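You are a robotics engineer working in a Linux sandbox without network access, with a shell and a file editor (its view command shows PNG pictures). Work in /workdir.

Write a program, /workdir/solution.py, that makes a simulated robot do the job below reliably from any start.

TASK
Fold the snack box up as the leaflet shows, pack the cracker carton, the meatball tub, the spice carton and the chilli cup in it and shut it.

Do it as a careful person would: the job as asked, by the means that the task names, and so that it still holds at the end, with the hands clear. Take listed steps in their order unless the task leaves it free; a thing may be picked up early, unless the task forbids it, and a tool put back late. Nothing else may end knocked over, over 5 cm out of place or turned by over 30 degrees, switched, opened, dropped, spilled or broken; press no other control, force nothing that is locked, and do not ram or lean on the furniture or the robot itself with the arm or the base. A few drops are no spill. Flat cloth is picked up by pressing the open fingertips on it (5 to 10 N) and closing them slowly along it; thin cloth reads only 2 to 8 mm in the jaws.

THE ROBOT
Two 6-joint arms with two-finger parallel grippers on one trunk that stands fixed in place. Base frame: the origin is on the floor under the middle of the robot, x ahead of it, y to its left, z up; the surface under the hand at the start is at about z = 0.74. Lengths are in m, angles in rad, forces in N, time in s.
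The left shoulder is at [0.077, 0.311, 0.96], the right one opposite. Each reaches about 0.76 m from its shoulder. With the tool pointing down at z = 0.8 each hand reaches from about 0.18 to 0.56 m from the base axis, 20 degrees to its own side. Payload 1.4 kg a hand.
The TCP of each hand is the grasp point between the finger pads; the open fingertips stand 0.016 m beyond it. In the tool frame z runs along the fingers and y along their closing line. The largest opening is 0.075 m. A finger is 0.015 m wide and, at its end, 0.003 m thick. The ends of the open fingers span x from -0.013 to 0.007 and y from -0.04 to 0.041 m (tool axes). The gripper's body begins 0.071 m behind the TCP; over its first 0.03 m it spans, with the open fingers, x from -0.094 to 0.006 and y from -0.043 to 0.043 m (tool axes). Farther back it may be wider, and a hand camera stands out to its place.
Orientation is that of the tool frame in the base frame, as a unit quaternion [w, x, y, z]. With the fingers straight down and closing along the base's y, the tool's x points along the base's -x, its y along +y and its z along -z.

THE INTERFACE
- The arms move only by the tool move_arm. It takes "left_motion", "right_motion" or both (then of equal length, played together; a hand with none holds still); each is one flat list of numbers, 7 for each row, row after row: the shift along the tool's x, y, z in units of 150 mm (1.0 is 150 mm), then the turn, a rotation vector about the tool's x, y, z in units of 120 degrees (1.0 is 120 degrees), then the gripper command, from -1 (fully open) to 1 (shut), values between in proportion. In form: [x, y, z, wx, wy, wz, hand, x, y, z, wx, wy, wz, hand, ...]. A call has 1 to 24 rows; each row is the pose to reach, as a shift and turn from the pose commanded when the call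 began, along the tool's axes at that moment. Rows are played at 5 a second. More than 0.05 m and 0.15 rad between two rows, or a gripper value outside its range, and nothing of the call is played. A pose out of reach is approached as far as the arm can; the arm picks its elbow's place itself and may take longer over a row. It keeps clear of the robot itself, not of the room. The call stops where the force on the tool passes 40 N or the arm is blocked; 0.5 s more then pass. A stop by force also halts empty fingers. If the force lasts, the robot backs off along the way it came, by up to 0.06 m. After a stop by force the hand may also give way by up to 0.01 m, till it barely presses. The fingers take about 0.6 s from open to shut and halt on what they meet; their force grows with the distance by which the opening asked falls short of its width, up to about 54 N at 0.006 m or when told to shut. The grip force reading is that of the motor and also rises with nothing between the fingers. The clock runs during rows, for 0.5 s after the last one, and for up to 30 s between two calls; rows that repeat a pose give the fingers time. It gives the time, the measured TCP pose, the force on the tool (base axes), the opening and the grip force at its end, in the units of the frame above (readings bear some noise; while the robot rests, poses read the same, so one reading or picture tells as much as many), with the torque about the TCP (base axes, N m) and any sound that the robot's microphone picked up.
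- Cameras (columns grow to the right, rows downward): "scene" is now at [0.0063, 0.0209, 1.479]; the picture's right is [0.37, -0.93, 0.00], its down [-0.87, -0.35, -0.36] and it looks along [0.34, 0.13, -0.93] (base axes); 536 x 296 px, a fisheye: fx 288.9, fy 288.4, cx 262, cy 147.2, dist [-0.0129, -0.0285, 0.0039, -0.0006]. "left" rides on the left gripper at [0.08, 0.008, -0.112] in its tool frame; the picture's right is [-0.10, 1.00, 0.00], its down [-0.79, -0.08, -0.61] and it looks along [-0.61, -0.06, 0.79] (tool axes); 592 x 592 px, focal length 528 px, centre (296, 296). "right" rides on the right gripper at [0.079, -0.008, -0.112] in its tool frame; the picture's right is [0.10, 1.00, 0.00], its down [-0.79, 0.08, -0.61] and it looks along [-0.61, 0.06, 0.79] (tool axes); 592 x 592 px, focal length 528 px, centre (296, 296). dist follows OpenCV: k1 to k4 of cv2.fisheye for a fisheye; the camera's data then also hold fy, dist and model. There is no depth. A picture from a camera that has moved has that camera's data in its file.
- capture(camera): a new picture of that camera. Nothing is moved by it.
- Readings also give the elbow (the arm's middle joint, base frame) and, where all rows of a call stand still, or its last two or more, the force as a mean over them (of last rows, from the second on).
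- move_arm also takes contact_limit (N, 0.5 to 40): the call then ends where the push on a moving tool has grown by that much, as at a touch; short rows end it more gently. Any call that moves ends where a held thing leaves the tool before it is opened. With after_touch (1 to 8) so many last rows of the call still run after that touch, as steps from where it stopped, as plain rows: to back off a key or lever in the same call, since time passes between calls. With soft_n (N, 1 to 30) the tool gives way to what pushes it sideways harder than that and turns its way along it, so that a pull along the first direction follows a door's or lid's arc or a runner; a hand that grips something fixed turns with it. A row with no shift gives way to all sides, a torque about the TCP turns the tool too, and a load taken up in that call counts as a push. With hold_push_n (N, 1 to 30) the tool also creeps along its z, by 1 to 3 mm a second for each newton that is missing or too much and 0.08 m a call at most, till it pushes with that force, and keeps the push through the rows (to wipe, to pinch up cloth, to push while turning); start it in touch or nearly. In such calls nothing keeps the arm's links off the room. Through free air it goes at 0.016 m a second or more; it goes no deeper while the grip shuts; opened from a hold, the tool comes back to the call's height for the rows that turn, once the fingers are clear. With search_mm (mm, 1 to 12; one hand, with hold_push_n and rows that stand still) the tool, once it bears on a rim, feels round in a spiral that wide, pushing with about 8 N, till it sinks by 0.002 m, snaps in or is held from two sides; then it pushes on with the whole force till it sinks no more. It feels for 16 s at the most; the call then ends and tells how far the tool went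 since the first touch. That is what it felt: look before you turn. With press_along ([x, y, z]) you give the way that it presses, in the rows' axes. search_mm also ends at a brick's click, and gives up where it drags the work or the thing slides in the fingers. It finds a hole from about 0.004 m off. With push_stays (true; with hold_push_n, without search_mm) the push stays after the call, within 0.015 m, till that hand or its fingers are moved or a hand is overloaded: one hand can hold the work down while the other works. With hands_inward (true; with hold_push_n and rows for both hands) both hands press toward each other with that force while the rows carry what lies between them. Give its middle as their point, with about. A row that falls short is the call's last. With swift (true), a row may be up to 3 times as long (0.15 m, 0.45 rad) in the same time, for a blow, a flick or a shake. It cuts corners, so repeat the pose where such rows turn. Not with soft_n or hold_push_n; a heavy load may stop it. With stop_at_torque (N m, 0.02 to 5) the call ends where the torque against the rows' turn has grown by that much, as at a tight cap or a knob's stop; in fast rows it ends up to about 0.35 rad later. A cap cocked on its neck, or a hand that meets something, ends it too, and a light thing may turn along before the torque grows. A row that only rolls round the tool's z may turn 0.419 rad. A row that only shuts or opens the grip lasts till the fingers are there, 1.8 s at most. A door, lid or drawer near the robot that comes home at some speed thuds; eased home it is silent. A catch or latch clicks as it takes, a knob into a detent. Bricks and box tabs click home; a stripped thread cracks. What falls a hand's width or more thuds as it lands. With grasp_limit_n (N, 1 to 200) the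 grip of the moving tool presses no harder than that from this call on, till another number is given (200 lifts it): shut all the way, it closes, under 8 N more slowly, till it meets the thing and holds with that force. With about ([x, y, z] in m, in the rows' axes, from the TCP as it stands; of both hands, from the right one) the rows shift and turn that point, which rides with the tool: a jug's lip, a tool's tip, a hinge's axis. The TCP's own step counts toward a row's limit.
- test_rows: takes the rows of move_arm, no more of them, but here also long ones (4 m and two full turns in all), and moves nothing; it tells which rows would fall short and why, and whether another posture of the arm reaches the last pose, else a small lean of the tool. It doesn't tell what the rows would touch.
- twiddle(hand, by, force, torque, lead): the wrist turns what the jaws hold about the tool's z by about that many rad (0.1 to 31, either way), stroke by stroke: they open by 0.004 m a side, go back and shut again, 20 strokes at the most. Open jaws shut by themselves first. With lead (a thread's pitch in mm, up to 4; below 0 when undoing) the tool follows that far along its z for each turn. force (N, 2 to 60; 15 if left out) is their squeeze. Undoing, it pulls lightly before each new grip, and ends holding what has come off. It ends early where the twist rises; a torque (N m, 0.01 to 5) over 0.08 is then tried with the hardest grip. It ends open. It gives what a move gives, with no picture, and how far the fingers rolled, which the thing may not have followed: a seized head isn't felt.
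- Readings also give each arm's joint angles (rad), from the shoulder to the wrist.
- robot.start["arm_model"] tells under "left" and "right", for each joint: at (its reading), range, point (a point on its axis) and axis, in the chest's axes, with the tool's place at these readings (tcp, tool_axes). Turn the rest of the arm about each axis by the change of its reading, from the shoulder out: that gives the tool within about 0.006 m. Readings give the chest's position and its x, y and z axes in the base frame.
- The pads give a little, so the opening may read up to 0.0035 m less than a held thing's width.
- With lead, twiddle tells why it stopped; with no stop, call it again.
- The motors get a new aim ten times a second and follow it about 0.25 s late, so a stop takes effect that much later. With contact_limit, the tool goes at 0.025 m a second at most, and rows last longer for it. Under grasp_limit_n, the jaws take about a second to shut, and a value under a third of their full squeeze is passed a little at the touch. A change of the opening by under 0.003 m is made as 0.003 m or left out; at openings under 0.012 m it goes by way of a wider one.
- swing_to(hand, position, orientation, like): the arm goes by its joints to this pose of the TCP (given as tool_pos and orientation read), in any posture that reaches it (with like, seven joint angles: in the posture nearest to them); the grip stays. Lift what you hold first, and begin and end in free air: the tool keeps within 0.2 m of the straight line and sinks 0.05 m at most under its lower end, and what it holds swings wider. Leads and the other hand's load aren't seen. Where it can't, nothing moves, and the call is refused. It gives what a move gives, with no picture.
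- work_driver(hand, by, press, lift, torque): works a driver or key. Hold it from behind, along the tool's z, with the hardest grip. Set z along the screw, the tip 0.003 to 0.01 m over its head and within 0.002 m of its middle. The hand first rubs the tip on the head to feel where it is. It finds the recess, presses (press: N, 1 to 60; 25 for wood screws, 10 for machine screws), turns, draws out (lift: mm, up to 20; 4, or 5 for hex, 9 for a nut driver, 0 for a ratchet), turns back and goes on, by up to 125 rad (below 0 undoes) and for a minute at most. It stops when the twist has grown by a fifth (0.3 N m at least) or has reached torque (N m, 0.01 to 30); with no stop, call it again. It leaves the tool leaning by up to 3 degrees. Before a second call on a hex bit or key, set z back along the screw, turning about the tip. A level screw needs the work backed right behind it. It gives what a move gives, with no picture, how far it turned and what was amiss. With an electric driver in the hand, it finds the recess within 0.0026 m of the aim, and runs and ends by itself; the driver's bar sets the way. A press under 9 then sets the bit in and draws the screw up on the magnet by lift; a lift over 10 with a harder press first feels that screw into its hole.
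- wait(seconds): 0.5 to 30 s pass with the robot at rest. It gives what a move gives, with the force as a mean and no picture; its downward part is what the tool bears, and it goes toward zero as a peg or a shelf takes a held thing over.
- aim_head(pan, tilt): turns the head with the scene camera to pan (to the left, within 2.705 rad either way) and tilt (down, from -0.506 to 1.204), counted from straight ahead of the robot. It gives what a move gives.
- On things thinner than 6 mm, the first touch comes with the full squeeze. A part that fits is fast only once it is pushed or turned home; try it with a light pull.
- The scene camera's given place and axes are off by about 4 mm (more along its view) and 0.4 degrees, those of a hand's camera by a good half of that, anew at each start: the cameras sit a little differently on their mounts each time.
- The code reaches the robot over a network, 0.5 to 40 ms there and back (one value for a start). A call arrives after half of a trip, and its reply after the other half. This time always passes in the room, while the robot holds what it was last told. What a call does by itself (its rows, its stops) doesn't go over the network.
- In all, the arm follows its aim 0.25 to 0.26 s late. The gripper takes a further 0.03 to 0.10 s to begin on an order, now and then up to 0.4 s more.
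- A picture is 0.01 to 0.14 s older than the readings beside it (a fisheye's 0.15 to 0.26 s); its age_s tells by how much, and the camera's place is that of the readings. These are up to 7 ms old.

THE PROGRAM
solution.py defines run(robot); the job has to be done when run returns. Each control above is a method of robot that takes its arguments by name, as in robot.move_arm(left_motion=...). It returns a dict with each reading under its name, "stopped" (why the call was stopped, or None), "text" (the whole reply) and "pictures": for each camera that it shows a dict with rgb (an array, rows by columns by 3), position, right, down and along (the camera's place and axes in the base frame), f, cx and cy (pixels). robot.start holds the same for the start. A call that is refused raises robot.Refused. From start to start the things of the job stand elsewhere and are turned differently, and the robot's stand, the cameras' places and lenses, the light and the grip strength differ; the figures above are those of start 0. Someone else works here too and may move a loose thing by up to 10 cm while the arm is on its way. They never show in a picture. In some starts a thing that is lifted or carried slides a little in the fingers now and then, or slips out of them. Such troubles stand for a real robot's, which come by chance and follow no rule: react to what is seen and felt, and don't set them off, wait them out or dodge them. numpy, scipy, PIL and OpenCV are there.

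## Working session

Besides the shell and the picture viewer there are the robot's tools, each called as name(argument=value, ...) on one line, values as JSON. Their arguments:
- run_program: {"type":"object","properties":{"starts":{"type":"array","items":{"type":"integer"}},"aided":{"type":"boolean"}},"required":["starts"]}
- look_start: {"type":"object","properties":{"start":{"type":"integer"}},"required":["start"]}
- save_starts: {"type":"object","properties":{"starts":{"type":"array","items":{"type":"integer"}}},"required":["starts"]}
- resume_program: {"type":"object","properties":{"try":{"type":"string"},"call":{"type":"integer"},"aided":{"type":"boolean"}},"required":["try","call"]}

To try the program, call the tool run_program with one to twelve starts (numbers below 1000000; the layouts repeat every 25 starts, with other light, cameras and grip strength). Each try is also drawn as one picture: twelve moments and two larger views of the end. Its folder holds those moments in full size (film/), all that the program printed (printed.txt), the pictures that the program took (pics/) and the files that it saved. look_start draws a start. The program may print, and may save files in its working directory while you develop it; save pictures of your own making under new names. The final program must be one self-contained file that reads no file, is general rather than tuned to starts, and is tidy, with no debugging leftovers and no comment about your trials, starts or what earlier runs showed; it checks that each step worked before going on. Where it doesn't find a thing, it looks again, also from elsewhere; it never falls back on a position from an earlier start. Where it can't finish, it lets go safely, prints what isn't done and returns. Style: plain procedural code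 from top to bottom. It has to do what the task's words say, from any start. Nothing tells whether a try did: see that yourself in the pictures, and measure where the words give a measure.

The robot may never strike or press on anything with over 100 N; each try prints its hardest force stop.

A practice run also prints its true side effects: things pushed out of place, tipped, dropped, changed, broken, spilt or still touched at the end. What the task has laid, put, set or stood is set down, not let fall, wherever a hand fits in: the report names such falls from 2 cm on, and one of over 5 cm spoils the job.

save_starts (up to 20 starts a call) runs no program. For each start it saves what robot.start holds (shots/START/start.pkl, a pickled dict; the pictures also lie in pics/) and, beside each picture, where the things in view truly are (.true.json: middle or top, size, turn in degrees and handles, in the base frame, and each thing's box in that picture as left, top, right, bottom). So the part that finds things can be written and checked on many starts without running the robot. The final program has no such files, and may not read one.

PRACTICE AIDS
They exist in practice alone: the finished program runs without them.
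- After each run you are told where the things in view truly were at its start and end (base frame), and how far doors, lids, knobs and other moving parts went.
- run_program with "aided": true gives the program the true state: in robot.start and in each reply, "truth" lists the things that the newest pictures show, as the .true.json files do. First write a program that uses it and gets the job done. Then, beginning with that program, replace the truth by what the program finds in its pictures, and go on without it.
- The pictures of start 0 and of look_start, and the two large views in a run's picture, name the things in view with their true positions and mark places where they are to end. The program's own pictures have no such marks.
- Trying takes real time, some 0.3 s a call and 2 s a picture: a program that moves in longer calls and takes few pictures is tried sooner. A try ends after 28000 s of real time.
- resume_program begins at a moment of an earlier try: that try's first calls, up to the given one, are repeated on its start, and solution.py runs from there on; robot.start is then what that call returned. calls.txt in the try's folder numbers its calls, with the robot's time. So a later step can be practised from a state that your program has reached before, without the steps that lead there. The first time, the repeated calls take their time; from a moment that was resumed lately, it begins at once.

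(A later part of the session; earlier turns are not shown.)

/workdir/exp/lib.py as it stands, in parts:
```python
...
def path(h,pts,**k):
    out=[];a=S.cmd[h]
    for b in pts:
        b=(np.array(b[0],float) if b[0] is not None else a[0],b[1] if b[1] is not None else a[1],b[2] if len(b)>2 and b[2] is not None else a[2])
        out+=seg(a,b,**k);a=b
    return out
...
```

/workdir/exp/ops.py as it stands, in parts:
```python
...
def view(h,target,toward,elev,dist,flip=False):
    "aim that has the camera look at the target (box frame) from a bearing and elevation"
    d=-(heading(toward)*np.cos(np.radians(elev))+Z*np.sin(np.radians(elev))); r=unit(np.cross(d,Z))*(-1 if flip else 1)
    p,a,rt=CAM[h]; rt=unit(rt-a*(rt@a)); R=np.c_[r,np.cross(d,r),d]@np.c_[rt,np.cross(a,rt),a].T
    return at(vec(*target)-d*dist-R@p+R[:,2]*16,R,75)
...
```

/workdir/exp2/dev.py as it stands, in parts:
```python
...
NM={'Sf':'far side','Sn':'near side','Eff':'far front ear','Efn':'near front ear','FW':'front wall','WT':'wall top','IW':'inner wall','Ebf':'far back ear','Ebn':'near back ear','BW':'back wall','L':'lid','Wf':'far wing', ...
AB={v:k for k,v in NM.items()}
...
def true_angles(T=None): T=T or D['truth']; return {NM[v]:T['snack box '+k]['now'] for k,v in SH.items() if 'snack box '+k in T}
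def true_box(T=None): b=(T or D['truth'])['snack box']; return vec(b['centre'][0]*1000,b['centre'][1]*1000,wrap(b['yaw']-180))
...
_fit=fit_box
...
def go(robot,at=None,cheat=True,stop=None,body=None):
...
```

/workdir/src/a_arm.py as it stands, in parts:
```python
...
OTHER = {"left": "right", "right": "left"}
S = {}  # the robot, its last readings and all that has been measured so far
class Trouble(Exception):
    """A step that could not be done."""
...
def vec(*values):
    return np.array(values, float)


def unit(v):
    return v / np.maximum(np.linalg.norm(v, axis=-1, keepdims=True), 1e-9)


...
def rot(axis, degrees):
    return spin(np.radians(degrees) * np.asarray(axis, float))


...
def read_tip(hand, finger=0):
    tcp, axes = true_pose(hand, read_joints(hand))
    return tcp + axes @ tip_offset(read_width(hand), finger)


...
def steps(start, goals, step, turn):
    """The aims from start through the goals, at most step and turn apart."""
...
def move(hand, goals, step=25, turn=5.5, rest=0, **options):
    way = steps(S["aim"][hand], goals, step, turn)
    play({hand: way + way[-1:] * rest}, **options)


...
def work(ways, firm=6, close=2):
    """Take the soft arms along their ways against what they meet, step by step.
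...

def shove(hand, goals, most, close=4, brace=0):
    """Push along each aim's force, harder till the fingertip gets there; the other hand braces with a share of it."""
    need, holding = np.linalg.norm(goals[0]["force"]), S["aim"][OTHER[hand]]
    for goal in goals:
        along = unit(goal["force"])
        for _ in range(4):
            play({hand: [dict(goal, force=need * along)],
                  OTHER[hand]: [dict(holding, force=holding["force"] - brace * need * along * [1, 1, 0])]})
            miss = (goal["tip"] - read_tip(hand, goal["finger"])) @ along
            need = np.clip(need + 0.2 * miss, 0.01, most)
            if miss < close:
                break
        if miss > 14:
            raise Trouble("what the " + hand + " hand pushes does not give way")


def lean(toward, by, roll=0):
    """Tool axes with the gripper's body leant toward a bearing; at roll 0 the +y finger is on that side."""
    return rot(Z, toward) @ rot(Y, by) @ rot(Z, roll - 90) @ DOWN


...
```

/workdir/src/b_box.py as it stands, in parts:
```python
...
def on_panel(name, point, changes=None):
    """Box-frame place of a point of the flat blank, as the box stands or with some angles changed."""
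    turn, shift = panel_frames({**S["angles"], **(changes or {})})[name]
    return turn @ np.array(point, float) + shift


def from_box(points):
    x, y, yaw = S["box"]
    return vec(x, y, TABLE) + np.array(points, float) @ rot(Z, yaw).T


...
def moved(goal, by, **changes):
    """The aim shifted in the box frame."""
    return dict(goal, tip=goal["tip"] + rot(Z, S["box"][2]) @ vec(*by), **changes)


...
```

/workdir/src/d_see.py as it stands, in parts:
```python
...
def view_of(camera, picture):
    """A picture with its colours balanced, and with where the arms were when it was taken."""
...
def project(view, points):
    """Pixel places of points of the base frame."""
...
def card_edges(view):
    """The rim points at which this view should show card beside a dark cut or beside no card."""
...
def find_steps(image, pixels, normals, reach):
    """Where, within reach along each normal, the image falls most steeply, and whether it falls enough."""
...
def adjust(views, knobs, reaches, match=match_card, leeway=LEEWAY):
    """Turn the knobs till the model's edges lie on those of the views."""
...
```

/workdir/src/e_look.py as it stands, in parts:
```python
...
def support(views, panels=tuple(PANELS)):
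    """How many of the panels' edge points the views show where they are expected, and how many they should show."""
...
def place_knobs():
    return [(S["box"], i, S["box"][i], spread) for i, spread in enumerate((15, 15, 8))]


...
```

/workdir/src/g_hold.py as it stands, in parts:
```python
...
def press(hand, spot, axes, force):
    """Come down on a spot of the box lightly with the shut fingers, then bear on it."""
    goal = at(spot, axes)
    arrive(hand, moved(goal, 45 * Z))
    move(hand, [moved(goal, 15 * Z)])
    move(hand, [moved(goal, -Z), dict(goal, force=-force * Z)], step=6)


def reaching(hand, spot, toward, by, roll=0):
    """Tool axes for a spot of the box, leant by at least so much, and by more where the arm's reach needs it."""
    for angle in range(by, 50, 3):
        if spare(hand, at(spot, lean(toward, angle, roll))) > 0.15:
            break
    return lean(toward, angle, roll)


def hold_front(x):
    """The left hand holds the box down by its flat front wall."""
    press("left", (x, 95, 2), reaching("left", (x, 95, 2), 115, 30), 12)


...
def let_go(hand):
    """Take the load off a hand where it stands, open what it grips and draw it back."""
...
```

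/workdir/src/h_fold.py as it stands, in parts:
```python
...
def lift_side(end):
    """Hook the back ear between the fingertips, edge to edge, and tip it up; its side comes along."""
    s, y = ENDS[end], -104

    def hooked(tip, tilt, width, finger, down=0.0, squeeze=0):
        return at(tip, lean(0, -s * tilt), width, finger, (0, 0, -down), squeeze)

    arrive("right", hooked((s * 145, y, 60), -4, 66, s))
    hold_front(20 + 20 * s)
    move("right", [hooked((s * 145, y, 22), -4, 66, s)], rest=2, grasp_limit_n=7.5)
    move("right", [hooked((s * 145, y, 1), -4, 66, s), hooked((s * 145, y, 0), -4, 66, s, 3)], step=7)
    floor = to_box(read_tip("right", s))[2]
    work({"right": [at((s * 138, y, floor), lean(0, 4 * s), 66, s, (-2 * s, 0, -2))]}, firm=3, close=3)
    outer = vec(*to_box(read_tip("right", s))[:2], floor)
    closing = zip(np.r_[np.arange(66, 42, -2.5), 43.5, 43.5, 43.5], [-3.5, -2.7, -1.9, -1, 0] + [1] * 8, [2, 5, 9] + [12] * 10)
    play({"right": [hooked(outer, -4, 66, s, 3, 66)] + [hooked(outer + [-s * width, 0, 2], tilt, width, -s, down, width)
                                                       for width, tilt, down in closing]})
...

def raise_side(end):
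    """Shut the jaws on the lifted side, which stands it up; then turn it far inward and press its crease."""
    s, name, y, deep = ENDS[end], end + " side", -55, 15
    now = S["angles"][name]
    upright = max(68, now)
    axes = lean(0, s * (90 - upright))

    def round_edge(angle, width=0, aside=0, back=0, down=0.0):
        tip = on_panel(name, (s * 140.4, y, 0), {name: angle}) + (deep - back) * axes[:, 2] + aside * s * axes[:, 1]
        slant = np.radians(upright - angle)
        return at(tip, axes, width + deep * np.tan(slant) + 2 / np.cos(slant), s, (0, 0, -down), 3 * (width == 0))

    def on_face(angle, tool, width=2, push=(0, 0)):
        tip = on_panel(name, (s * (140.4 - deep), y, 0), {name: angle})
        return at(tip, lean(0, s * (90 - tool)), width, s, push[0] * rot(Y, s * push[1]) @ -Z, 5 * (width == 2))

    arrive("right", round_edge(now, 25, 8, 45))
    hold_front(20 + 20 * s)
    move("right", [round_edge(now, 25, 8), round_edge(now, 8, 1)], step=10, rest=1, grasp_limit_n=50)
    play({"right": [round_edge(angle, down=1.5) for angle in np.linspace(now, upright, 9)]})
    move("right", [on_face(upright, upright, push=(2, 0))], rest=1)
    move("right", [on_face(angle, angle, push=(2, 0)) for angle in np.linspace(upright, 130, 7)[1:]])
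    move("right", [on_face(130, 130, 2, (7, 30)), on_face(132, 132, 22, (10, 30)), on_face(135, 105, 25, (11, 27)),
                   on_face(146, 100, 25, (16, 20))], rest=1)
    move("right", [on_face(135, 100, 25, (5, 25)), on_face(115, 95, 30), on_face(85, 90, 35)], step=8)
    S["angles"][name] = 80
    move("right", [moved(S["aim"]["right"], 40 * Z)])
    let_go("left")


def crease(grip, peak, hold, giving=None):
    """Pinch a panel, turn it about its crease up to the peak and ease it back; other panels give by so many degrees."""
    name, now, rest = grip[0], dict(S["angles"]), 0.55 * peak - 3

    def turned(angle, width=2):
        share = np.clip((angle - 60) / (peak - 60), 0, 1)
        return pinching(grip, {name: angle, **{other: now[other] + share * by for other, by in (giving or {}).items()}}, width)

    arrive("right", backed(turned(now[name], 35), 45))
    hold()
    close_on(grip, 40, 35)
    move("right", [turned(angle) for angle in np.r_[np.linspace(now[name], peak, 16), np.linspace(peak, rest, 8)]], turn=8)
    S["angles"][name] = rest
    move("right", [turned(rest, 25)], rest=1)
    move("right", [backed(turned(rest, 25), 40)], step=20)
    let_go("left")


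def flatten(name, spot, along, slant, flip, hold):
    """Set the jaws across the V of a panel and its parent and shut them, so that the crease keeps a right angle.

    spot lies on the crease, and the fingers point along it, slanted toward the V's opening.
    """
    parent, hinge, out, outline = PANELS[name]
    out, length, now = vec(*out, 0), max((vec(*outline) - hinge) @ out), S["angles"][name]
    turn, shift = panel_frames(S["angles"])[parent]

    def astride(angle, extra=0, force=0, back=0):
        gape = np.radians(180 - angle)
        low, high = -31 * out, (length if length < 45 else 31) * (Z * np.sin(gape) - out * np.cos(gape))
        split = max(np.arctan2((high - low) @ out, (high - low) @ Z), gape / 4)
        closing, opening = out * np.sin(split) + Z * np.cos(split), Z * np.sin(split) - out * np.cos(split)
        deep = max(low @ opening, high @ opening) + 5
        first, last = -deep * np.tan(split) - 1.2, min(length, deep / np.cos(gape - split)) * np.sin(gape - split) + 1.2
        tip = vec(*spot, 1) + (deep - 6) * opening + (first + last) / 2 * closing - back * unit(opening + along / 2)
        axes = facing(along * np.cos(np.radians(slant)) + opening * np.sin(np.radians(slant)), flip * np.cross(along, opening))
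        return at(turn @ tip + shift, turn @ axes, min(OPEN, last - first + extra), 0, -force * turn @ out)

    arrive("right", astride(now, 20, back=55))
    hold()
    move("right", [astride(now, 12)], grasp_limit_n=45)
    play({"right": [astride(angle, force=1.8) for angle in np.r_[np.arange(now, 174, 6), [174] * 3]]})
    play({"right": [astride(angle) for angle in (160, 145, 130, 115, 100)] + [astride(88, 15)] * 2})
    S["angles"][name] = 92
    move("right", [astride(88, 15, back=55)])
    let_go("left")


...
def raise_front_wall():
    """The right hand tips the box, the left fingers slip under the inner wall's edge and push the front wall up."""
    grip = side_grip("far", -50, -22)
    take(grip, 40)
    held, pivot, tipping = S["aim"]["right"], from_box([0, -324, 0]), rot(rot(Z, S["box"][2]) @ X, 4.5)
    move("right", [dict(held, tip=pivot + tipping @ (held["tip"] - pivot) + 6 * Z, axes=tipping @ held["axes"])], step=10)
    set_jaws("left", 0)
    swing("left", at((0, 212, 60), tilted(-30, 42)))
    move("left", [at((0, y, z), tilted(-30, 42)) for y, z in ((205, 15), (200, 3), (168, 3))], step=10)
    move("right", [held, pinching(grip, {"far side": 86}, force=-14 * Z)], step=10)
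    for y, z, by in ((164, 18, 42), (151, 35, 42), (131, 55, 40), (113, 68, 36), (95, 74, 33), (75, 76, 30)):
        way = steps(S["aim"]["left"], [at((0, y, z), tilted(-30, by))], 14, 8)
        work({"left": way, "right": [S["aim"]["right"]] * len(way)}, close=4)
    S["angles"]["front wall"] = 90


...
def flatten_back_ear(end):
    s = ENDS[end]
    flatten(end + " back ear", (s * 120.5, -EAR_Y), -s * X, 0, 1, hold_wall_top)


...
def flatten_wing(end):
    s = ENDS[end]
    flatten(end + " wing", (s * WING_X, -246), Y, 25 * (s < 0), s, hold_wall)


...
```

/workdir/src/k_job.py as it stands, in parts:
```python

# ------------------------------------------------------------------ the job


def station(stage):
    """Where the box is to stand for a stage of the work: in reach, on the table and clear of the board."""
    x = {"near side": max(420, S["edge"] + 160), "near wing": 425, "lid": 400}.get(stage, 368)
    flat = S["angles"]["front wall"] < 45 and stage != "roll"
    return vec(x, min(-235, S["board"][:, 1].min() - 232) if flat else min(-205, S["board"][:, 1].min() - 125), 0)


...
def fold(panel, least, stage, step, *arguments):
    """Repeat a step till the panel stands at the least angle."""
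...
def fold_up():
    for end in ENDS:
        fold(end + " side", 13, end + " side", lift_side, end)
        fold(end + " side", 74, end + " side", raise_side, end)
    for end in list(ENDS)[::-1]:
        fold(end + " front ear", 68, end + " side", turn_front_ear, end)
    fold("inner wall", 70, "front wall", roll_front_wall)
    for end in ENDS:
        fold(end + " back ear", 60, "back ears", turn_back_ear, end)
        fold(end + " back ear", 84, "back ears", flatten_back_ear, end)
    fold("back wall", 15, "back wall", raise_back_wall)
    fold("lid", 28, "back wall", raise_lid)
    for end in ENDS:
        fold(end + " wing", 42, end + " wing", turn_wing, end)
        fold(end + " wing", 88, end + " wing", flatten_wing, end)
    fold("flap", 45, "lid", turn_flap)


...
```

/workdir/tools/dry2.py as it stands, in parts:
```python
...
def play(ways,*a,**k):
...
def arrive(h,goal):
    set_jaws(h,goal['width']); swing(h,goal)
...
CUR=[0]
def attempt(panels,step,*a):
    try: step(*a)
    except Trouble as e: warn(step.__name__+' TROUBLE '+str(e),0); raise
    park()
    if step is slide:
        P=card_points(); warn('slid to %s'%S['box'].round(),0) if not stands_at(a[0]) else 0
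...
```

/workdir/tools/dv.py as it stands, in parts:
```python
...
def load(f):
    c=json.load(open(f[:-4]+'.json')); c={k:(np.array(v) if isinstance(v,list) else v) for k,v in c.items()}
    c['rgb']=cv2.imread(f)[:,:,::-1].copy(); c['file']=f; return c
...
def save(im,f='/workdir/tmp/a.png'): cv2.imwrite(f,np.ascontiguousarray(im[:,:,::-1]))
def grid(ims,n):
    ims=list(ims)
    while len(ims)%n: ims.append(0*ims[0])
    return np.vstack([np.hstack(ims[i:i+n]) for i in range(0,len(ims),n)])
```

```bash
cd /workdir && python3 - <<'E'
p='src/h_fold.py'; s=open(p).read()
i=s.index('def raise_side'); j=s.index('def crease')
s=s[:i]+'''def raise_side(end):
    """Sweep the lifted side upright by its edge, turn it far inward in the jaws and press its crease."""
    s, name, y = ENDS[end], end + " side", -45
    now = S["angles"][name]

    def behind_edge(angle, force=0, aside=0, above=0):
        hinge, edge = (on_panel(name, (s * x, y, 0), {name: angle}) for x in (BASE_X, 140.4))
        tip = vec(edge[0] + s * aside, y, max(2, edge[2] - 13) + above)
        return at(tip, lean(0, 5 * s), 60, s, force * np.cos(np.radians(angle)) * unit(hinge - edge))

    def on_face(angle, tool, width=2, push=(0, 0)):
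        tip = on_panel(name, (s * 125.4, y, 0), {name: angle})
        return at(tip, lean(0, s * (90 - tool)), width, s, push[0] * rot(Y, s * push[1]) @ -Z, 5 * (width == 2))

    arrive("right", behind_edge(now, 0, 9, 55))
    hold_front()
    move("right", [behind_edge(now, 0, 9, 10)])
    move("right", [behind_edge(now, 0, 9), behind_edge(now, 4)], step=4)
    work(braced("right", [behind_edge(angle, 5) for angle in np.linspace(now, 84, 9)]), close=5)
    move("right", [on_face(86, 86, 30), on_face(86, 86, push=(2, 0))], rest=2, grasp_limit_n=50)
    move("right", [on_face(angle, angle, push=(2, 0)) for angle in np.linspace(86, 130, 6)[1:]])
    pressing = [on_face(130, 130, 2, (7, 30)), on_face(132, 132, 22, (10, 30)), on_face(135, 105, 25, (11, 27)),
                *[on_face(146, 100, 25, (16, 20))] * 2, on_face(135, 100, 25, (5, 25)), on_face(115, 95, 30), on_face(85, 90, 35)]
    play(braced("right", steps(S["aim"]["right"], pressing, 10, 5.5)))
    S["angles"][name] = 80
    move("right", [moved(S["aim"]["right"], 40 * Z)])
    let_go("left")


'''+s[j:]
s=s.replace("hold_front(20 + 20 * s)","hold_front()")
s=s.replace('def flatten(name, spot, along, slant, flip, hold):','def flatten(name, spot, along, slant, flip, away, hold):')
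s=s.replace("- back * unit(opening + along / 2)","+ back * away")
s=s.replace("spot lies on the crease, and the fingers point along it, slanted toward the V's opening.","spot lies on the crease; the fingers point along it, slanted toward the V's opening, and come from the direction away.")
s=s.replace('-s * X, 0, 1, hold_wall_top)','-s * X, 0, s, s * X, hold_wall_top)').replace('Y, 25 * (s < 0), s, hold_wall)','Y, 25 * (s < 0), s, unit(s * X - Z), hold_wall)')
s=s.replace('''        work({"left": way, "right": [S["aim"]["right"]] * len(way)}, close=4)''','''        work(braced("left", way), close=4)''')
open(p,'w').write(s)
p='src/g_hold.py'; s=open(p).read()
s=s.replace('def hold_front(x):','def hold_front():').replace('press("left", (x, 95, 2), reaching("left", (x, 95, 2), 115, 30), 12)','press("left", (0, 95, 2), reaching("left", (0, 95, 2), 115, 32), 14)')
open(p,'w').write(s)
p='src/a_arm.py'; s=open(p).read()
i=s.index('def shove'); j=s.index('def lean')
s=s[:i]+'''def braced(hand, way):
    """Ways for both hands; the other one stays where it holds the box and takes up half of this one's level push."""
    holding = S["aim"][OTHER[hand]]
    return {hand: way, OTHER[hand]: [dict(holding, force=holding["force"][2] * Z - goal["force"] * [0.5, 0.5, 0]) for goal in way]}


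def shove(hand, goals, most, close=4):
    """Push along each aim's force, harder and harder till the fingertip gets there."""
    need = np.linalg.norm(goals[0]["force"])
    for goal in goals:
        along = unit(goal["force"])
        for _ in range(4):
            play(braced(hand, [dict(goal, force=need * along)]))
            miss = (goal["tip"] - read_tip(hand, goal["finger"])) @ along
            need = np.clip(need + 0.2 * miss, 0.01, most)
            if miss < close:
                break
        if miss > 14:
            raise Trouble("what the " + hand + " hand pushes does not give way")


'''+s[j:]
open(p,'w').write(s)
p='src/k_job.py'; s=open(p).read()
i=s.index('def station'); j=s.index('def attempt')
s=s[:i]+'''STATIONS = {"far side": (368, -235, 0), "near side": (420, -235, 0), "roll": (368, -205, 0), "back": (368, -220, 0),
            "far wing": (375, -200, -18), "near wing": (425, -190, -3)}


def station(stage):
    """Where the box is to stand for a stage of the work: in the hands' reach, on the table and clear of the board."""
    x, y, yaw = STATIONS[stage]
    if stage == "near side":
        x = max(x, S["edge"] + 160)
    return vec(x, min(y, S["board"][:, 1].min() - (232 if "side" in stage else 115)), yaw)


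'''+s[j:]
s=s.replace('"front wall", roll_front_wall','"far side", roll_front_wall').replace('"back ears"','"back"').replace('15, "back wall"','15, "back"').replace('28, "back wall"','28, "back"').replace('45, "lid", turn_flap','45, "near wing", turn_flap')
s=s.replace('''    for end in list(ENDS)[::-1]:
        fold(end + " front ear", 68, end + " side", turn_front_ear, end)''','''    for end in ENDS:
        fold(end + " front ear", 68, "far side", turn_front_ear, end)''')
s=s.replace("# ------------------------------------------------------------------ the job\n\n\n","# ------------------------------------------------------------------ the job\n\n")
open(p,'w').write(s)
E
time python3 tools/dry2.py "[4]" 2>&1 | tail -40 | cut -c1-200; python3 -c "
import pickle;b,e,B,L=pickle.load(open('/workdir/tmp/lay4.pkl','rb'));print(b,e,B,L[0],L[-41])"
```

```text
slide:86>press:24 | left things | 4:-5
slide:91 | card to things | 4:15
slide:91>work:311 | left things | 4:-4
carry:119 | card to things | 4:1
turn_front_ear:124>crease:81><lambda>:124>press:24 | left things | 4:-5
turn_front_ear:124>crease:87>let_go:58 | left things | 4:-5
turn_front_ear:124>crease:87>let_go:62 | left things | 4:-2
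roll_front_wall:146>raise_front_wall:136 | left things | 4:-3
raise_back_wall:194>take:103>swing:100 | right limit j4 | 4:1
raise_back_wall:200 | right limit j4 | 4:-1
[ 396. -192.    0.] 0 [[275.42798    97.74644  ]
 [408.51117     1.6308365]
 [580.8864    240.30426  ]
 [447.80322   336.41986  ]] [ 536.33854493 -463.41099615  740.        ] [623.66145507 -52.58900385 740.        ]
real	0m22.523s
user	0m20.937s
sys	0m0.151s
```

```bash
cd /workdir && cat > solution.py <<'E'
import sys; sys.path.insert(0,'/workdir/exp2')
import dev
def run(robot): dev.go(robot,stop='roll_front_wall')
E
```

```text
(no output)
```

run_program(starts=[4,0], aided=true)

```text
start 4: the program ran to its end; ended at 796 s after 375 calls; force stops 0; side effects: none; picture: runs/087_start4/film.png
truly, at the start (base frame, m): snack box middle [0.392, -0.187, 0.741], turned -180.0 degrees; cracker carton middle [0.344, 0.103, 0.761], turned 144.0 degrees; snack box inside top [0.392, -0.189, 0.743], turned -180.0 degrees; meatball tub middle [0.513, 0.233, 0.762], turned 144.0 degrees; spice carton middle [0.437, 0.128, 0.76], turned 144.0 degrees; chilli cup middle [0.414, 0.225, 0.761], turned 144.0 degrees; snack box right front ear middle [0.275, -0.08, 0.741], turned to -0.0 degrees (shut 90.0, open 0.0); snack box right side middle [0.275, -0.187, 0.741], turned to 0.0 degrees (shut 90.0, open 0.0); goods board middle [0.426, 0.173, 0.746], turned 144.0 degrees; snack box front wall middle [0.391, -0.081, 0.741], turned to -0.0 degrees (shut 90.0, open 0.0); snack box wall top middle [0.391, -0.053, 0.741], turned to -0.0 degrees (shut 90.0, open 0.0); snack box inner wall middle [0.391, -0.025, 0.741], turned to -0.0 degrees (shut 90.0, open 0.0); snack box right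 back ear middle [0.276, -0.293, 0.741], turned to 0.0 degrees (shut 90.0, open 0.0); snack box back wall middle [0.392, -0.293, 0.741], turned to -0.0 degrees (shut 90.0, open 0.0); snack box left front ear middle [0.507, -0.079, 0.741], turned to -0.0 degrees (shut 90.0, open 0.0); snack box left side middle [0.508, -0.186, 0.741], turned to 0.0 degrees (shut 90.0, open 0.0)
truly, at the end (base frame, m): snack box middle [0.366, -0.235, 0.742], turned -180.0 degrees; cracker carton middle [0.344, 0.103, 0.761], turned 144.0 degrees; snack box inside top [0.366, -0.236, 0.743], turned -180.0 degrees; meatball tub middle [0.513, 0.233, 0.762], turned 144.0 degrees; spice carton middle [0.437, 0.128, 0.76], turned 144.0 degrees; chilli cup middle [0.414, 0.225, 0.761], turned 144.0 degrees; snack box wall top middle [0.365, -0.1, 0.742], turned to -0.0 degrees (shut 90.0, open 0.0); snack box inner wall middle [0.365, -0.073, 0.741], turned to 0.1 degrees (shut 90.0, open 0.0); snack box front wall middle [0.365, -0.128, 0.742], turned to -0.1 degrees (shut 90.0, open 0.0); snack box right front ear middle [0.295, -0.149, 0.773], turned to 75.2 degrees (shut 90.0, open 0.0); snack box left front ear middle [0.435, -0.149, 0.772], turned to 75.3 degrees (shut 90.0, open 0.0); snack box right side middle [0.268, -0.235, 0.765], turned to 74.8 degrees (shut 90.0, open 0.0); snack box left side middle [0.463, -0.234, 0.765], turned to 76.2 degrees (shut 90.0, open 0.0); snack box back wall middle [0.366, -0.341, 0.741], turned to 0.0 degrees (shut 90.0, open 0.0); snack box right back ear middle [0.268, -0.341, 0.765], turned to -1.1 degrees (shut 90.0, open 0.0); snack box left back ear middle [0.464, -0.34, 0.765], turned to -1.0 degrees (shut 90.0, open 0.0)
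truly, parts that move: snack box right front ear turns from 90 (shut) to 0 (open) degrees: -0 at the start, -2.5 to 114.9 on the way, 75.2 at the end; snack box right side turns from 90 (shut) to 0 (open) degrees: 0 at the start, 0 to 126.8 on the way, 74.8 at the end; snack box front wall turns from 90 (shut) to 0 (open) degrees: -0 at the start, -1.9 to 2.1 on the way, -0.1 at the end; snack box wall top turns from 90 (shut) to 0 (open) degrees: -0 at the start, -0.1 to 0.9 on the way, -0 at the end; snack box inner wall turns from 90 (shut) to 0 (open) degrees: -0 at the start, -0 to 1.2 on the way, 0.1 at the end; snack box right back ear turns from 90 (shut) to 0 (open) degrees: 0 at the start, -2.7 to 2.7 on the way, -1.1 at the end; snack box back wall turns from 90 (shut) to 0 (open) degrees: -0 at the start, -3 to 0.2 on the way, 0 at the end; snack box left front ear turns from 90 (shut) to 0 (open) degrees: -0 at the start, -1 to 115.5 on the way, 75.3 at the end

start 0: the program ran to its end; ended at 245 s after 136 calls; force stops 0; side effects: none; picture: runs/087_start0/film.png
truly, at the start (base frame, m): snack box middle [0.38, -0.217, 0.742], turned 157.0 degrees; cracker carton middle [0.411, 0.238, 0.761], turned 27.0 degrees; snack box inside top [0.38, -0.219, 0.743], turned 157.0 degrees; meatball tub middle [0.452, 0.028, 0.763], turned 27.0 degrees; spice carton middle [0.392, 0.144, 0.761], turned 27.0 degrees; chilli cup middle [0.489, 0.12, 0.761], turned 27.0 degrees; snack box right front ear middle [0.315, -0.073, 0.741], turned to -0.0 degrees (shut 90.0, open 0.0); snack box right side middle [0.273, -0.172, 0.741], turned to 0.0 degrees (shut 90.0, open 0.0); snack box front wall middle [0.422, -0.119, 0.742],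 turned to 0.0 degrees (shut 90.0, open 0.0); snack box wall top middle [0.432, -0.094, 0.742], turned to -0.0 degrees (shut 90.0, open 0.0); snack box right back ear middle [0.232, -0.27, 0.741], turned to 0.0 degrees (shut 90.0, open 0.0); snack box inner wall middle [0.443, -0.068, 0.741], turned to -0.0 degrees (shut 90.0, open 0.0); snack box back wall middle [0.339, -0.315, 0.742], turned to -0.0 degrees (shut 90.0, open 0.0); goods board middle [0.437, 0.133, 0.746], turned 27.0 degrees; snack box left front ear middle [0.529, -0.163, 0.742], turned to -0.0 degrees (shut 90.0, open 0.0); snack box right lid wing middle [0.201, -0.37, 0.741], turned to 0.0 degrees (shut 90.0, open 0.0)
truly, at the end (base frame, m): snack box middle [0.379, -0.216, 0.742], turned 157.0 degrees; cracker carton middle [0.411, 0.238, 0.761], turned 27.0 degrees; snack box inside top [0.378, -0.218, 0.743], turned 157.0 degrees; meatball tub middle [0.451, 0.028, 0.763], turned 27.0 degrees; spice carton middle [0.392, 0.144, 0.761], turned 27.0 degrees; chilli cup middle [0.488, 0.12, 0.761], turned 27.0 degrees; snack box lid flap middle [0.261, -0.496, 0.742], turned to 0.0 degrees (shut 90.0, open 0.0); snack box lid middle [0.298, -0.407, 0.741], turned to 0.0 degrees (shut 90.0, open 0.0); snack box right lid wing middle [0.2, -0.369, 0.742], turned to 0.0 degrees (shut 90.0, open 0.0); snack box left lid wing middle [0.395, -0.451, 0.742], turned to 0.0 degrees (shut 90.0, open 0.0); snack box back wall middle [0.337, -0.314, 0.742], turned to -0.0 degrees (shut 90.0, open 0.0); snack box right back ear middle [0.231, -0.269, 0.742], turned to 0.0 degrees (shut 90.0, open 0.0); snack box left back ear middle [0.445, -0.359, 0.742], turned to 0.0 degrees (shut 90.0, open 0.0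)
truly, parts that move: snack box right front ear turns from 90 (shut) to 0 (open) degrees: -0 at the start, -0 to -0 on the way, 0 at the end; snack box right side turns from 90 (shut) to 0 (open) degrees: 0 at the start, 0 to 0 on the way, 0 at the end; snack box front wall turns from 90 (shut) to 0 (open) degrees: 0 at the start, 0 to 0 on the way, -0 at the end; snack box wall top turns from 90 (shut) to 0 (open) degrees: -0 at the start, -0 to -0 on the way, -0 at the end; snack box right back ear turns from 90 (shut) to 0 (open) degrees: 0 at the start, 0 to 0 on the way, 0 at the end; snack box inner wall turns from 90 (shut) to 0 (open) degrees: -0 at the start, -0 to 0.1 on the way, 0 at the end; snack box back wall turns from 90 (shut) to 0 (open) degrees: -0 at the start, -0 to -0 on the way, -0 at the end; snack box left front ear turns from 90 (shut) to 0 (open) degrees: -0 at the start, -0 to -0 on the way, 0 at the end
```

```bash
cd /workdir; for d in $(ls -d runs/* | tail -2); do echo == $d; cut -c1-230 $d/log.txt; done
```

```text
== runs/087_start0
6 survey edge 195 board low -41 leaflet [ 541.3 -493.4] [628.7 -82.6] box [ 373.7 -226.1  -23. ]  box 380 -217 y-23 z1 t0
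# 6 slide [ 368.  -273.2    0. ]
Trying again: something is in the left or right hand's way
27 t=53  box 380 -217 y-23 z1 t0 | off [-6.4 -8.6  0.1]  6s
# 27 slide [ 368.  -273.2    0. ]
Trying again: something is in the left or right hand's way
48 t=91  box 380 -217 y-23 z1 t0 | off [-6.7 -8.5  0.1]  6s
# 48 slide [ 368.  -273.2    0. ]
Trying again: something is in the left or right hand's way
69 t=129  box 379 -217 y-23 z1 t0 | off [-6.  -8.1  0.1]  7s
# 69 slide [ 368.  -273.2    0. ]
Trying again: something is in the left or right hand's way
94 t=169  box 379 -217 y-23 z1 t0 | off [-6.3 -8.2  0.2]  7s
# 94 slide [ 368.  -273.2    0. ]
Trying again: something is in the left or right hand's way
115 t=207  box 379 -216 y-23 z1 t0 | off [-6.5 -9.1  0.2]  9s
# 115 slide [ 368.  -273.2    0. ]
Trying again: something is in the left or right hand's way
136 t=245  box 379 -216 y-23 z1 t0 | off [-6.7 -8.7  0.2]  8s
FAIL the box could not be moved to where it can be worked on 
END 136 t=245 real 214s  box 379 -216 y-23 z1 t0
== runs/087_start4
6 survey edge 195 board low 5 leaflet [ 551.3 -469.4] [638.7 -58.6] box [ 393.3 -187.1    0.5]  box 392 -187 y0 z0 t0
# 6 slide [ 368. -235.    0.]
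43 t=66  box 379 -219 y-2 z1 t0 | off [ 1.7 -0.   0.6]  7s
# 43 slide [ 368. -235.    0.]
74 t=116  box 371 -230 y-2 z1 t0 | off [2.2 0.3 0.4]  8s
98 cal left 11 (np.int64(2178), np.int64(2302)) joints [-0.7 -0.3 -0.3  2.4 -3.   0.5] base [ 9.5  0.6 -2.8] lag [0.2 0.7 0.5 0.2 0.3 0.2] nudge 0.38 58s
124 cal right 11 (np.int64(1407), np.int64(1462)) joints [-0.  -0.6  0.2  3.1 -0.8  0.6] base [18.5 -3.6 -4.3] lag [0.1 0.5 0.2 0.4 0.4 0.3] nudge 0.32 64s
# 125 lift_side far
159 t=315 Sf=22 Eff=1 Efn=1 Ebf=1 box 367 -228 y-2 z1 t0 | off [ 0.4 -0.3 -0.7]  30s
# 159 raise_side far
202 t=395 Sf=76 Eff=-1 Efn=1 Ebf=-1 box 365 -227 y-4 z1 t0 | off [-0.1  0.9 -0. ]  23s
# 202 carry [ 420. -235.    0.]
218 t=433 Sf=74 Eff=-1 Efn=1 Ebf=-1 box 412 -232 y-1 z1 t0 | off [-0.2  0.3  0.2] {'IW': -10} 18s
# 218 lift_side near
250 t=498 Sf=74 Sn=21 Eff=-1 Efn=1 WT=1 Ebf=-1 box 412 -229 y0 z0 t0 | off [-0.4 -0.  -0.3]  24s
# 250 raise_side near
294 t=580 Sf=74 Sn=75 Eff=-1 Efn=-1 WT=1 Ebf=-1 Ebn=-1 box 418 -225 y2 z1 t0 | off [-0.1  0.2  0.2] {'Sn': 52, 'Efn': 4, 'IW': 4} 23s
# 294 carry [ 368. -235.    0.]
310 t=618 Sf=74 Sn=74 Eff=-1 Efn=-1 WT=1 Ebf=-1 Ebn=-1 box 365 -237 y0 z1 t0 | off [ 1.2 -0.7 -0.4] {'WT': -4, 'IW': 6} 19s
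# 310 turn_front_ear far
337 t=684 Sf=76 Sn=74 Eff=75 Efn=-1 FW=-1 Ebf=-1 Ebn=-1 box 369 -238 y1 z1 t0 | off [ 0.4  0.1 -0.2] {'Sn': 4, 'WT': -4, 'IW': 3} 25s
# 337 turn_front_ear near
  fit not borne out 3 (np.int64(586), np.int64(685)) [('Efn', (np.int64(5), np.int64(20)))]
  fit not borne out 5 (np.int64(1078), np.int64(1219)) [('Efn', (np.int64(51), np.int64(98)))]
375 t=796 Sf=76 Sn=75 Eff=75 Efn=75 Ebf=-1 Ebn=-1 box 366 -235 y0 z1 t0 | off [-0.5 -0.  -0. ] {'Efn': 104} 84s
FAIL dev stop 
END 375 t=796 real 811s Sf=76 Sn=75 Eff=75 Efn=75 Ebf=-1 Ebn=-1 box 366 -235 y0 z1 t0
```

```bash
cd /workdir && cat > tools/lv.py <<'E'
"lv.py run start first last [keys] [hands]: per-call view of a log"
import sys,pickle,glob,os; os.environ['DRY']='1'; sys.path[:0]=['/workdir/exp2']
from dev import *
L=pickle.load(open(f'/workdir/runs/{sys.argv[1]}_start{sys.argv[2]}/log.pkl','rb')); a,b=int(sys.argv[3]),int(sys.argv[4])
keys=sys.argv[5].split(',') if len(sys.argv)>5 and sys.argv[5] else []; hs=[h for h in HANDS if h[0] in (sys.argv[6] if len(sys.argv)>6 else 'lr')]
f=lambda v:' '.join('%.0f'%x for x in v); f1=lambda v:' '.join('%.1f'%x for x in v)
for e in L:
    if a<=e['n']<=b and 'hands' in e and not(e['where'].split('>')[-1].startswith(('swing','set_jaws')) and 'arrive' not in e['where']):
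        s=f"{e['n']} {e['where'].split('>')[0 if 'bring' not in e['where'] else 1].split(':')[1]}>{e['where'].split('>')[-1][:9]}"
        for h in hs:
            if h in e['moved'] or len(hs)==1:
                p=e.get('push',{}).get(h); fi=p[2] if p else 0
                s+=f" |{h[0]} {f(e['hands'][h][fi if fi>=0 else 2])}"+(f" ({f(e['hands'][h][fi if fi>=0 else 2]-p[1])}) F {f1(p[0])}" if p else '')+" w%.1f g%.0f"%e['hands'][h][3:]
        if 'snack box' in e['truth']:
            A=true_angles(e['truth']); s+=' | '+' '.join('%s=%.0f'%(k,A.get(NM[k],0)) for k in keys)+' b '+f(true_box(e['truth']))
        if '|l' in s or '|r' in s: print(s)
E
python3 tools/lv.py 087 0 7 26; python3 tools/lv.py 087 4 160 197 Sf,Eff | cut -c1-170
```

```text
7 85>set_jaws: |r -14 -412 238 (1 1 -2) F -0.1 0.0 0.6 w0.0 g38 |  b 380 -217 -23
8 85>swing:100 |r 1 -200 50 (1 0 3) F 1.0 -0.5 -3.2 w0.0 g38 |  b 380 -217 -23
9 85>press:23 |r -2 -200 17 (-2 -0 -0) F 0.4 -0.1 -0.3 w0.0 g37 |  b 380 -217 -23
10 85>press:24 |r -22 -197 -5 (-22 3 -7) F 1.2 -1.0 -7.1 w0.0 g38 |  b 380 -217 -23
11 86>set_jaws: |l -397 623 243 (0 2 3) F 0.4 0.4 -2.6 w0.0 g41 |  b 380 -217 -23
12 86>swing:100 |l -1 153 49 (-1 -7 2) F 0.2 0.3 -0.1 w0.0 g42 |  b 380 -217 -23
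13 86>press:23 |l 1 161 19 (1 1 2) F 0.3 -0.5 -0.6 w0.0 g42 |  b 380 -217 -23
14 86>press:24 |l -15 164 -9 (-15 4 -11) F 0.4 -0.1 -7.6 w0.0 g41 |  b 380 -217 -23
15 91>work:311 |l 57 205 -9 (-11 10 -11) F 0.7 -0.7 -7.9 w0.0 g42 |r -82 -131 -4 (-10 6 -6) F 0.3 -0.7 -3.7 w0.0 g38 |  b 380 -217 -23
16 91>work:311 |l 57 205 -9 (-11 10 -11) F 1.2 -1.3 -8.2 w0.0 g41 |r -83 -130 -4 (-11 7 -6) F -0.2 -0.5 -4.0 w0.0 g38 |  b 380 -217 -23
17 91>work:311 |l 57 204 -9 (-11 10 -11) F 1.7 -1.9 -8.1 w0.0 g41 |r -86 -129 -5 (-14 8 -7) F -0.1 -0.6 -4.9 w0.0 g38 |  b 380 -217 -23
18 91>work:311 |l 58 204 -9 (-10 10 -11) F 2.0 -2.2 -7.9 w0.0 g42 |r -87 -129 -5 (-15 8 -7) F 0.1 -1.0 -5.4 w0.0 g37 |  b 380 -217 -23
19 58>let_go:58 |l 57 202 -7 (-1 -2 2) F -0.9 1.6 1.3 w0.0 g42 |  b 380 -217 -23
20 61>let_go:61 |l 63 199 -3 (5 -5 6) F -0.4 0.3 -0.5 w19.8 g0 |  b 380 -217 -23
21 62>let_go:62 |l 49 212 38 (-2 0 -1) F 0.4 -0.1 -0.3 w20.1 g0 |  b 380 -217 -23
22 58>let_go:58 |r -87 -129 -5 (0 -1 -0) F -0.3 0.5 1.2 w0.0 g37 |  b 380 -217 -23
23 61>let_go:61 |r -87 -129 -5 (0 -1 -0) F -0.2 0.3 1.0 w20.1 g0 |  b 380 -217 -23
24 62>let_go:62 |r -91 -127 46 (0 -0 1) F 0.0 -0.0 -0.4 w20.1 g0 |  b 380 -217 -23
160 57>set_jaws: |r -27 126 86 (-0 1 -1) F -0.3 -0.5 0.9 w60.0 g0 | Sf=22 Eff=1 b 367 -228 -2
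161 57>swing:100 |r 6 40 81 w60.0 g0 | Sf=22 Eff=1 b 367 -228 -2
162 57>swing:100 |r 88 -15 71 w60.0 g0 | Sf=22 Eff=1 b 367 -228 -2
163 57>swing:100 |r 113 -45 63 (-3 0 0) F -0.2 -0.2 1.6 w60.0 g0 | Sf=22 Eff=1 b 367 -228 -2
165 58>set_jaws: |l -148 722 239 (0 -1 -1) F -0.2 0.1 0.8 w0.0 g40 | Sf=22 Eff=1 b 367 -228 -2
166 58>swing:100 |l -2 93 49 w0.0 g40 | Sf=22 Eff=1 b 367 -228 -2
167 58>swing:100 |l -1 93 49 (-1 -2 3) F 0.2 -0.3 -0.3 w0.0 g40 | Sf=22 Eff=1 b 367 -228 -2
169 58>press:23 |l -2 95 17 (-2 -0 -0) F -0.1 0.3 0.4 w0.0 g40 | Sf=22 Eff=1 b 367 -228 -2
170 58>press:24 |l -6 99 -1 (-6 4 -3) F 0.3 -0.5 -13.3 w0.0 g40 | Sf=22 Eff=1 b 367 -227 -2
171 59>raise_sid |r 148 -45 16 (1 -0 1) F 0.1 0.0 -0.7 w60.0 g0 | Sf=22 Eff=1 b 367 -227 -2
172 60>raise_sid |r 132 -45 -0 (-5 -0 -5) F -3.5 0.1 0.8 w60.3 g1 | Sf=22 Eff=1 b 366 -227 -3
173 61>work:311 |l -7 99 -2 (-7 4 -4) F 1.3 -1.8 -14.8 w0.0 g40 |r 131 -44 2 (-7 1 -3) F -4.6 -0.0 1.1 w60.4 g2 | Sf=24 Eff=1 b 366 -227 -3
174 61>work:311 |l -6 99 -1 (-6 4 -3) F 2.1 -3.3 -15.2 w0.0 g40 |r 131 -45 2 (-7 0 -2) F -4.7 -0.1 1.3 w60.4 g2 | Sf=25 Eff=1 b 366 -227 -3
175 61>work:311 |l -5 98 -0 (-5 3 -2) F 2.5 -4.1 -14.7 w0.0 g40 |r 131 -45 2 (-7 0 -3) F -4.8 -0.1 1.6 w60.4 g2 | Sf=25 Eff=1 b 366 -227 -3
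176 61>work:311 |l -5 98 -0 (-5 3 -2) F 2.9 -4.7 -14.4 w0.0 g40 |r 130 -45 3 (-7 0 -1) F -4.8 -0.1 1.6 w60.4 g2 | Sf=26 Eff=1 b 366 -227 -3
177 61>work:311 |l -5 96 -0 (-5 1 -2) F 3.3 -4.9 -14.0 w0.0 g40 |r 125 -48 8 (-10 -3 -2) F -4.4 0.3 0.8 w60.4 g2 | Sf=32 Eff=1 b 364 -228 -4
178 61>work:311 |l -5 96 0 (-5 1 -2) F 3.8 -5.4 -14.2 w0.0 g41 |r 123 -48 11 (-9 -3 -5) F -4.3 0.6 0.9 w60.4 g2 | Sf=36 Eff=1 b 364 -228 -4
179 61>work:311 |l -4 96 1 (-4 1 -1) F 4.2 -5.9 -14.2 w0.0 g40 |r 118 -49 17 (-9 -4 -5) F -4.4 0.9 1.0 w60.4 g3 | Sf=42 Eff=1 b 363 -229 -5
180 61>work:311 |l -5 96 0 (-5 1 -2) F 4.2 -5.3 -13.9 w0.0 g40 |r 115 -48 21 (-7 -3 -5) F -4.5 1.2 1.0 w60.4 g2 | Sf=47 Eff=1 b 362 -229 -5
181 61>work:311 |l -4 96 0 (-4 1 -2) F 4.2 -5.0 -13.8 w0.0 g40 |r 110 -48 26 (-7 -3 -4) F -4.7 1.3 1.3 w60.4 g3 | Sf=54 Eff=1 b 362 -229 -5
182 61>work:311 |l -4 96 0 (-4 1 -2) F 4.4 -4.8 -14.0 w0.0 g41 |r 102 -48 30 (-8 -3 -3) F -4.6 1.5 0.9 w60.4 g2 | Sf=64 Eff=1 b 362 -229 -5
183 61>work:311 |l -4 96 0 (-4 1 -2) F 4.7 -5.2 -14.3 w0.0 g40 |r 101 -48 30 (-9 -3 -3) F -4.1 1.8 0.5 w60.4 g2 | Sf=65 Eff=1 b 362 -229 -5
184 61>work:311 |l -4 97 -0 (-4 2 -2) F 4.4 -4.4 -13.7 w0.0 g40 |r 101 -47 30 (-10 -2 -3) F -3.3 2.1 -0.2 w60.3 g2 | Sf=65 Eff=1 b 362 -229 -5
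185 61>work:311 |l -4 97 -0 (-4 2 -2) F 4.8 -4.9 -14.2 w0.0 g40 |r 102 -46 30 (-8 -1 -3) F -2.8 2.0 -0.2 w60.3 g2 | Sf=64 Eff=1 b 362 -229 -5
186 61>work:311 |l -4 97 -0 (-4 2 -2) F 4.5 -4.1 -13.7 w0.0 g40 |r 102 -46 31 (-2 -1 -4) F -2.9 1.8 0.7 w60.3 g3 | Sf=65 Eff=1 b 362 -229 -5
187 61>work:311 |l -4 97 -0 (-4 2 -2) F 4.6 -4.0 -13.8 w0.0 g40 |r 97 -46 33 (-0 -1 -3) F -3.2 1.8 0.8 w60.3 g1 | Sf=71 Eff=1 b 362 -229 -5
188 62>raise_sid |r 93 -46 34 (-2 -1 -1) F -0.1 -0.2 -1.1 w2.2 g52 | Sf=86 Eff=1 b 367 -230 -3
189 63>raise_sid |r 69 -46 26 (-1 -1 -2) F 0.8 0.2 -3.2 w2.2 g52 | Sf=130 Eff=0 b 367 -231 -3
190 66>raise_sid |l -4 97 -1 (-4 2 -3) F 0.2 -0.3 -13.2 w0.0 g40 |r 95 -46 34 (-1 -1 -0) F -0.5 -0.0 1.2 w35.4 g0 | Sf=84 Eff=-1 b 366 -230 -4
191 68>raise_sid |r 93 -46 73 (-2 -1 -2) F 0.2 -0.0 0.3 w35.4 g0 | Sf=76 Eff=-1 b 366 -230 -4
192 69>let_go:58 |l -2 93 4 (2 -4 5) F 0.0 0.2 -0.7 w0.0 g40 | Sf=76 Eff=-1 b 366 -230 -4
193 69>let_go:61 |l 1 88 9 (5 -10 10) F -0.4 1.5 -0.5 w19.8 g0 | Sf=76 Eff=-1 b 365 -228 -4
194 69>let_go:62 |l -10 108 45 (-0 -1 -0) F -0.0 0.6 0.2 w19.9 g0 | Sf=76 Eff=-1 b 365 -227 -4
```

```bash
cd /workdir && cat > tools/fo.py <<'E'
"offline replay of recorded fits"
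import sys,os; os.environ['DRY']='1'; sys.path[:0]=['/workdir/exp2','/workdir/tools']
import dev
from dev import *
from dv import grid,save
dev.clear_of_arms=lambda v,size:None
def load_fit(f):
    s,vs,doubtful,T=pickle.load(open(f,'rb')); S.clear(); S.update(s); views=[]
    for v in vs:
        p=dict(v['picture'],rgb=cv2.imdecode(v['picture']['rgb'],1)); w=view_of(v['camera'],p); h,wd=p['rgb'].shape[:2]
        w['clear']=np.unpackbits(v['clear'])[:h*wd].reshape(h,wd); views.append(w)
    return views,doubtful,T
def draw(view,reach=3,size=500):
    im=np.clip(view['rgb']*(0.6+0.4*view['clear'][...,None]),0,255); im=(255*(im/255)**0.7).astype(np.uint8)
    n,f,p,nn=card_edges(view); sp,ok=find_steps(view['warm'],p,nn,reach if view['camera']!='scene' else 1.5)
    o=np.zeros(2); w=592
    if view['camera']=='scene':
        w=200; o=np.clip(project(view,from_box([0,-60,0]))-w/2,0,[536-w,296-w]).astype(int); im=im[o[1]:o[1]+w,o[0]:o[0]+w]
    k=size/w; im=cv2.resize(im,(size,size),interpolation=cv2.INTER_CUBIC if k>1 else cv2.INTER_AREA)
    for q,g in zip(p,ok): cv2.circle(im,tuple(np.int32(16*((q-o+.5)*k-.5))),16,(0,255,0) if g else (255,0,0),-1,cv2.LINE_AA,4)
    return im
def to_truth(T):
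    S['angles'].update(true_angles(T)); S['box']=true_box(T)+S['gauge']
if __name__=='__main__':
    for f in sorted(sum([glob.glob('/workdir/runs/'+a+'.pkl') for a in sys.argv[1:]],[])):
        views,doubtful,T=load_fit(f); t=time.time(); A=true_angles(T); pri={AB[n]:'%.0f/%.0f'%(S['angles'][n],A[n]) for n in doubtful}; ok=dev._fit(views,doubtful)
        err={AB[n]:round(S['angles'][n]-A[n]) for n in A if abs(S['angles'][n]-A[n])>3}
        print(f[14:-4],len(views),pri,ok,S['box']-true_box(T)-S['gauge'],err or '','%.1fs'%(time.time()-t))
E
cat > tmp/t4.py <<'E'
import sys; sys.path.insert(0,'/workdir/tools')
from fo import *
ims=[]
for f in sys.argv[1:]:
    views,d,T=load_fit(glob.glob('/workdir/runs/'+f+'.pkl')[0]); to_truth(T); adjust(views,place_knobs(),(6,4,3))
    ims+=[draw(v,size=520) for v in views[-3:]]
    for n in d:
        t=S['angles'][n]; o=[]
        for a in np.arange(0,180,6): S['angles'][n]=t%6+a; o.append('%.0f:%d/%d'%(t%6+a,*support(views,[n])))
        S['angles'][n]=t; print(n,t,' '.join(o))
save(grid(ims,3))
E
ls runs/087_start4/fit*; python3 tmp/t4.py '087_start4/fit294' '087_start4/fit36*'
```

```text
runs/087_start4/fit159.pkl
runs/087_start4/fit202.pkl
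runs/087_start4/fit218.pkl
runs/087_start4/fit250.pkl
runs/087_start4/fit294.pkl
runs/087_start4/fit310.pkl
runs/087_start4/fit337.pkl
runs/087_start4/fit362.pkl
runs/087_start4/fit369.pkl
runs/087_start4/fit375.pkl
near side 74.6 3:0/42 9:0/41 15:0/41 21:0/45 27:0/53 33:0/63 39:0/70 45:0/71 51:0/69 57:0/69 63:0/31 69:0/12 75:34/60 81:61/100 87:62/101 93:62/101 99:60/99 105:60/99 111:60/99 117:60/99 123:59/99 129:59/84 135:59/68 141:59/68 147:59/68 153:59/68 159:59/68 165:59/68 171:59/68 177:55/69
near front ear 75.2 3:7/24 9:8/27 15:11/28 21:11/28 27:11/27 33:13/28 39:13/28 45:13/28 51:12/29 57:12/28 63:12/29 69:12/28 75:11/25 81:12/26 87:12/26 93:12/26 99:21/35 105:20/38 111:20/37 117:21/34 123:21/34 129:21/34 135:21/34 141:20/35 147:20/43 153:19/42 159:12/33 165:12/33 171:16/44 177:10/18
```

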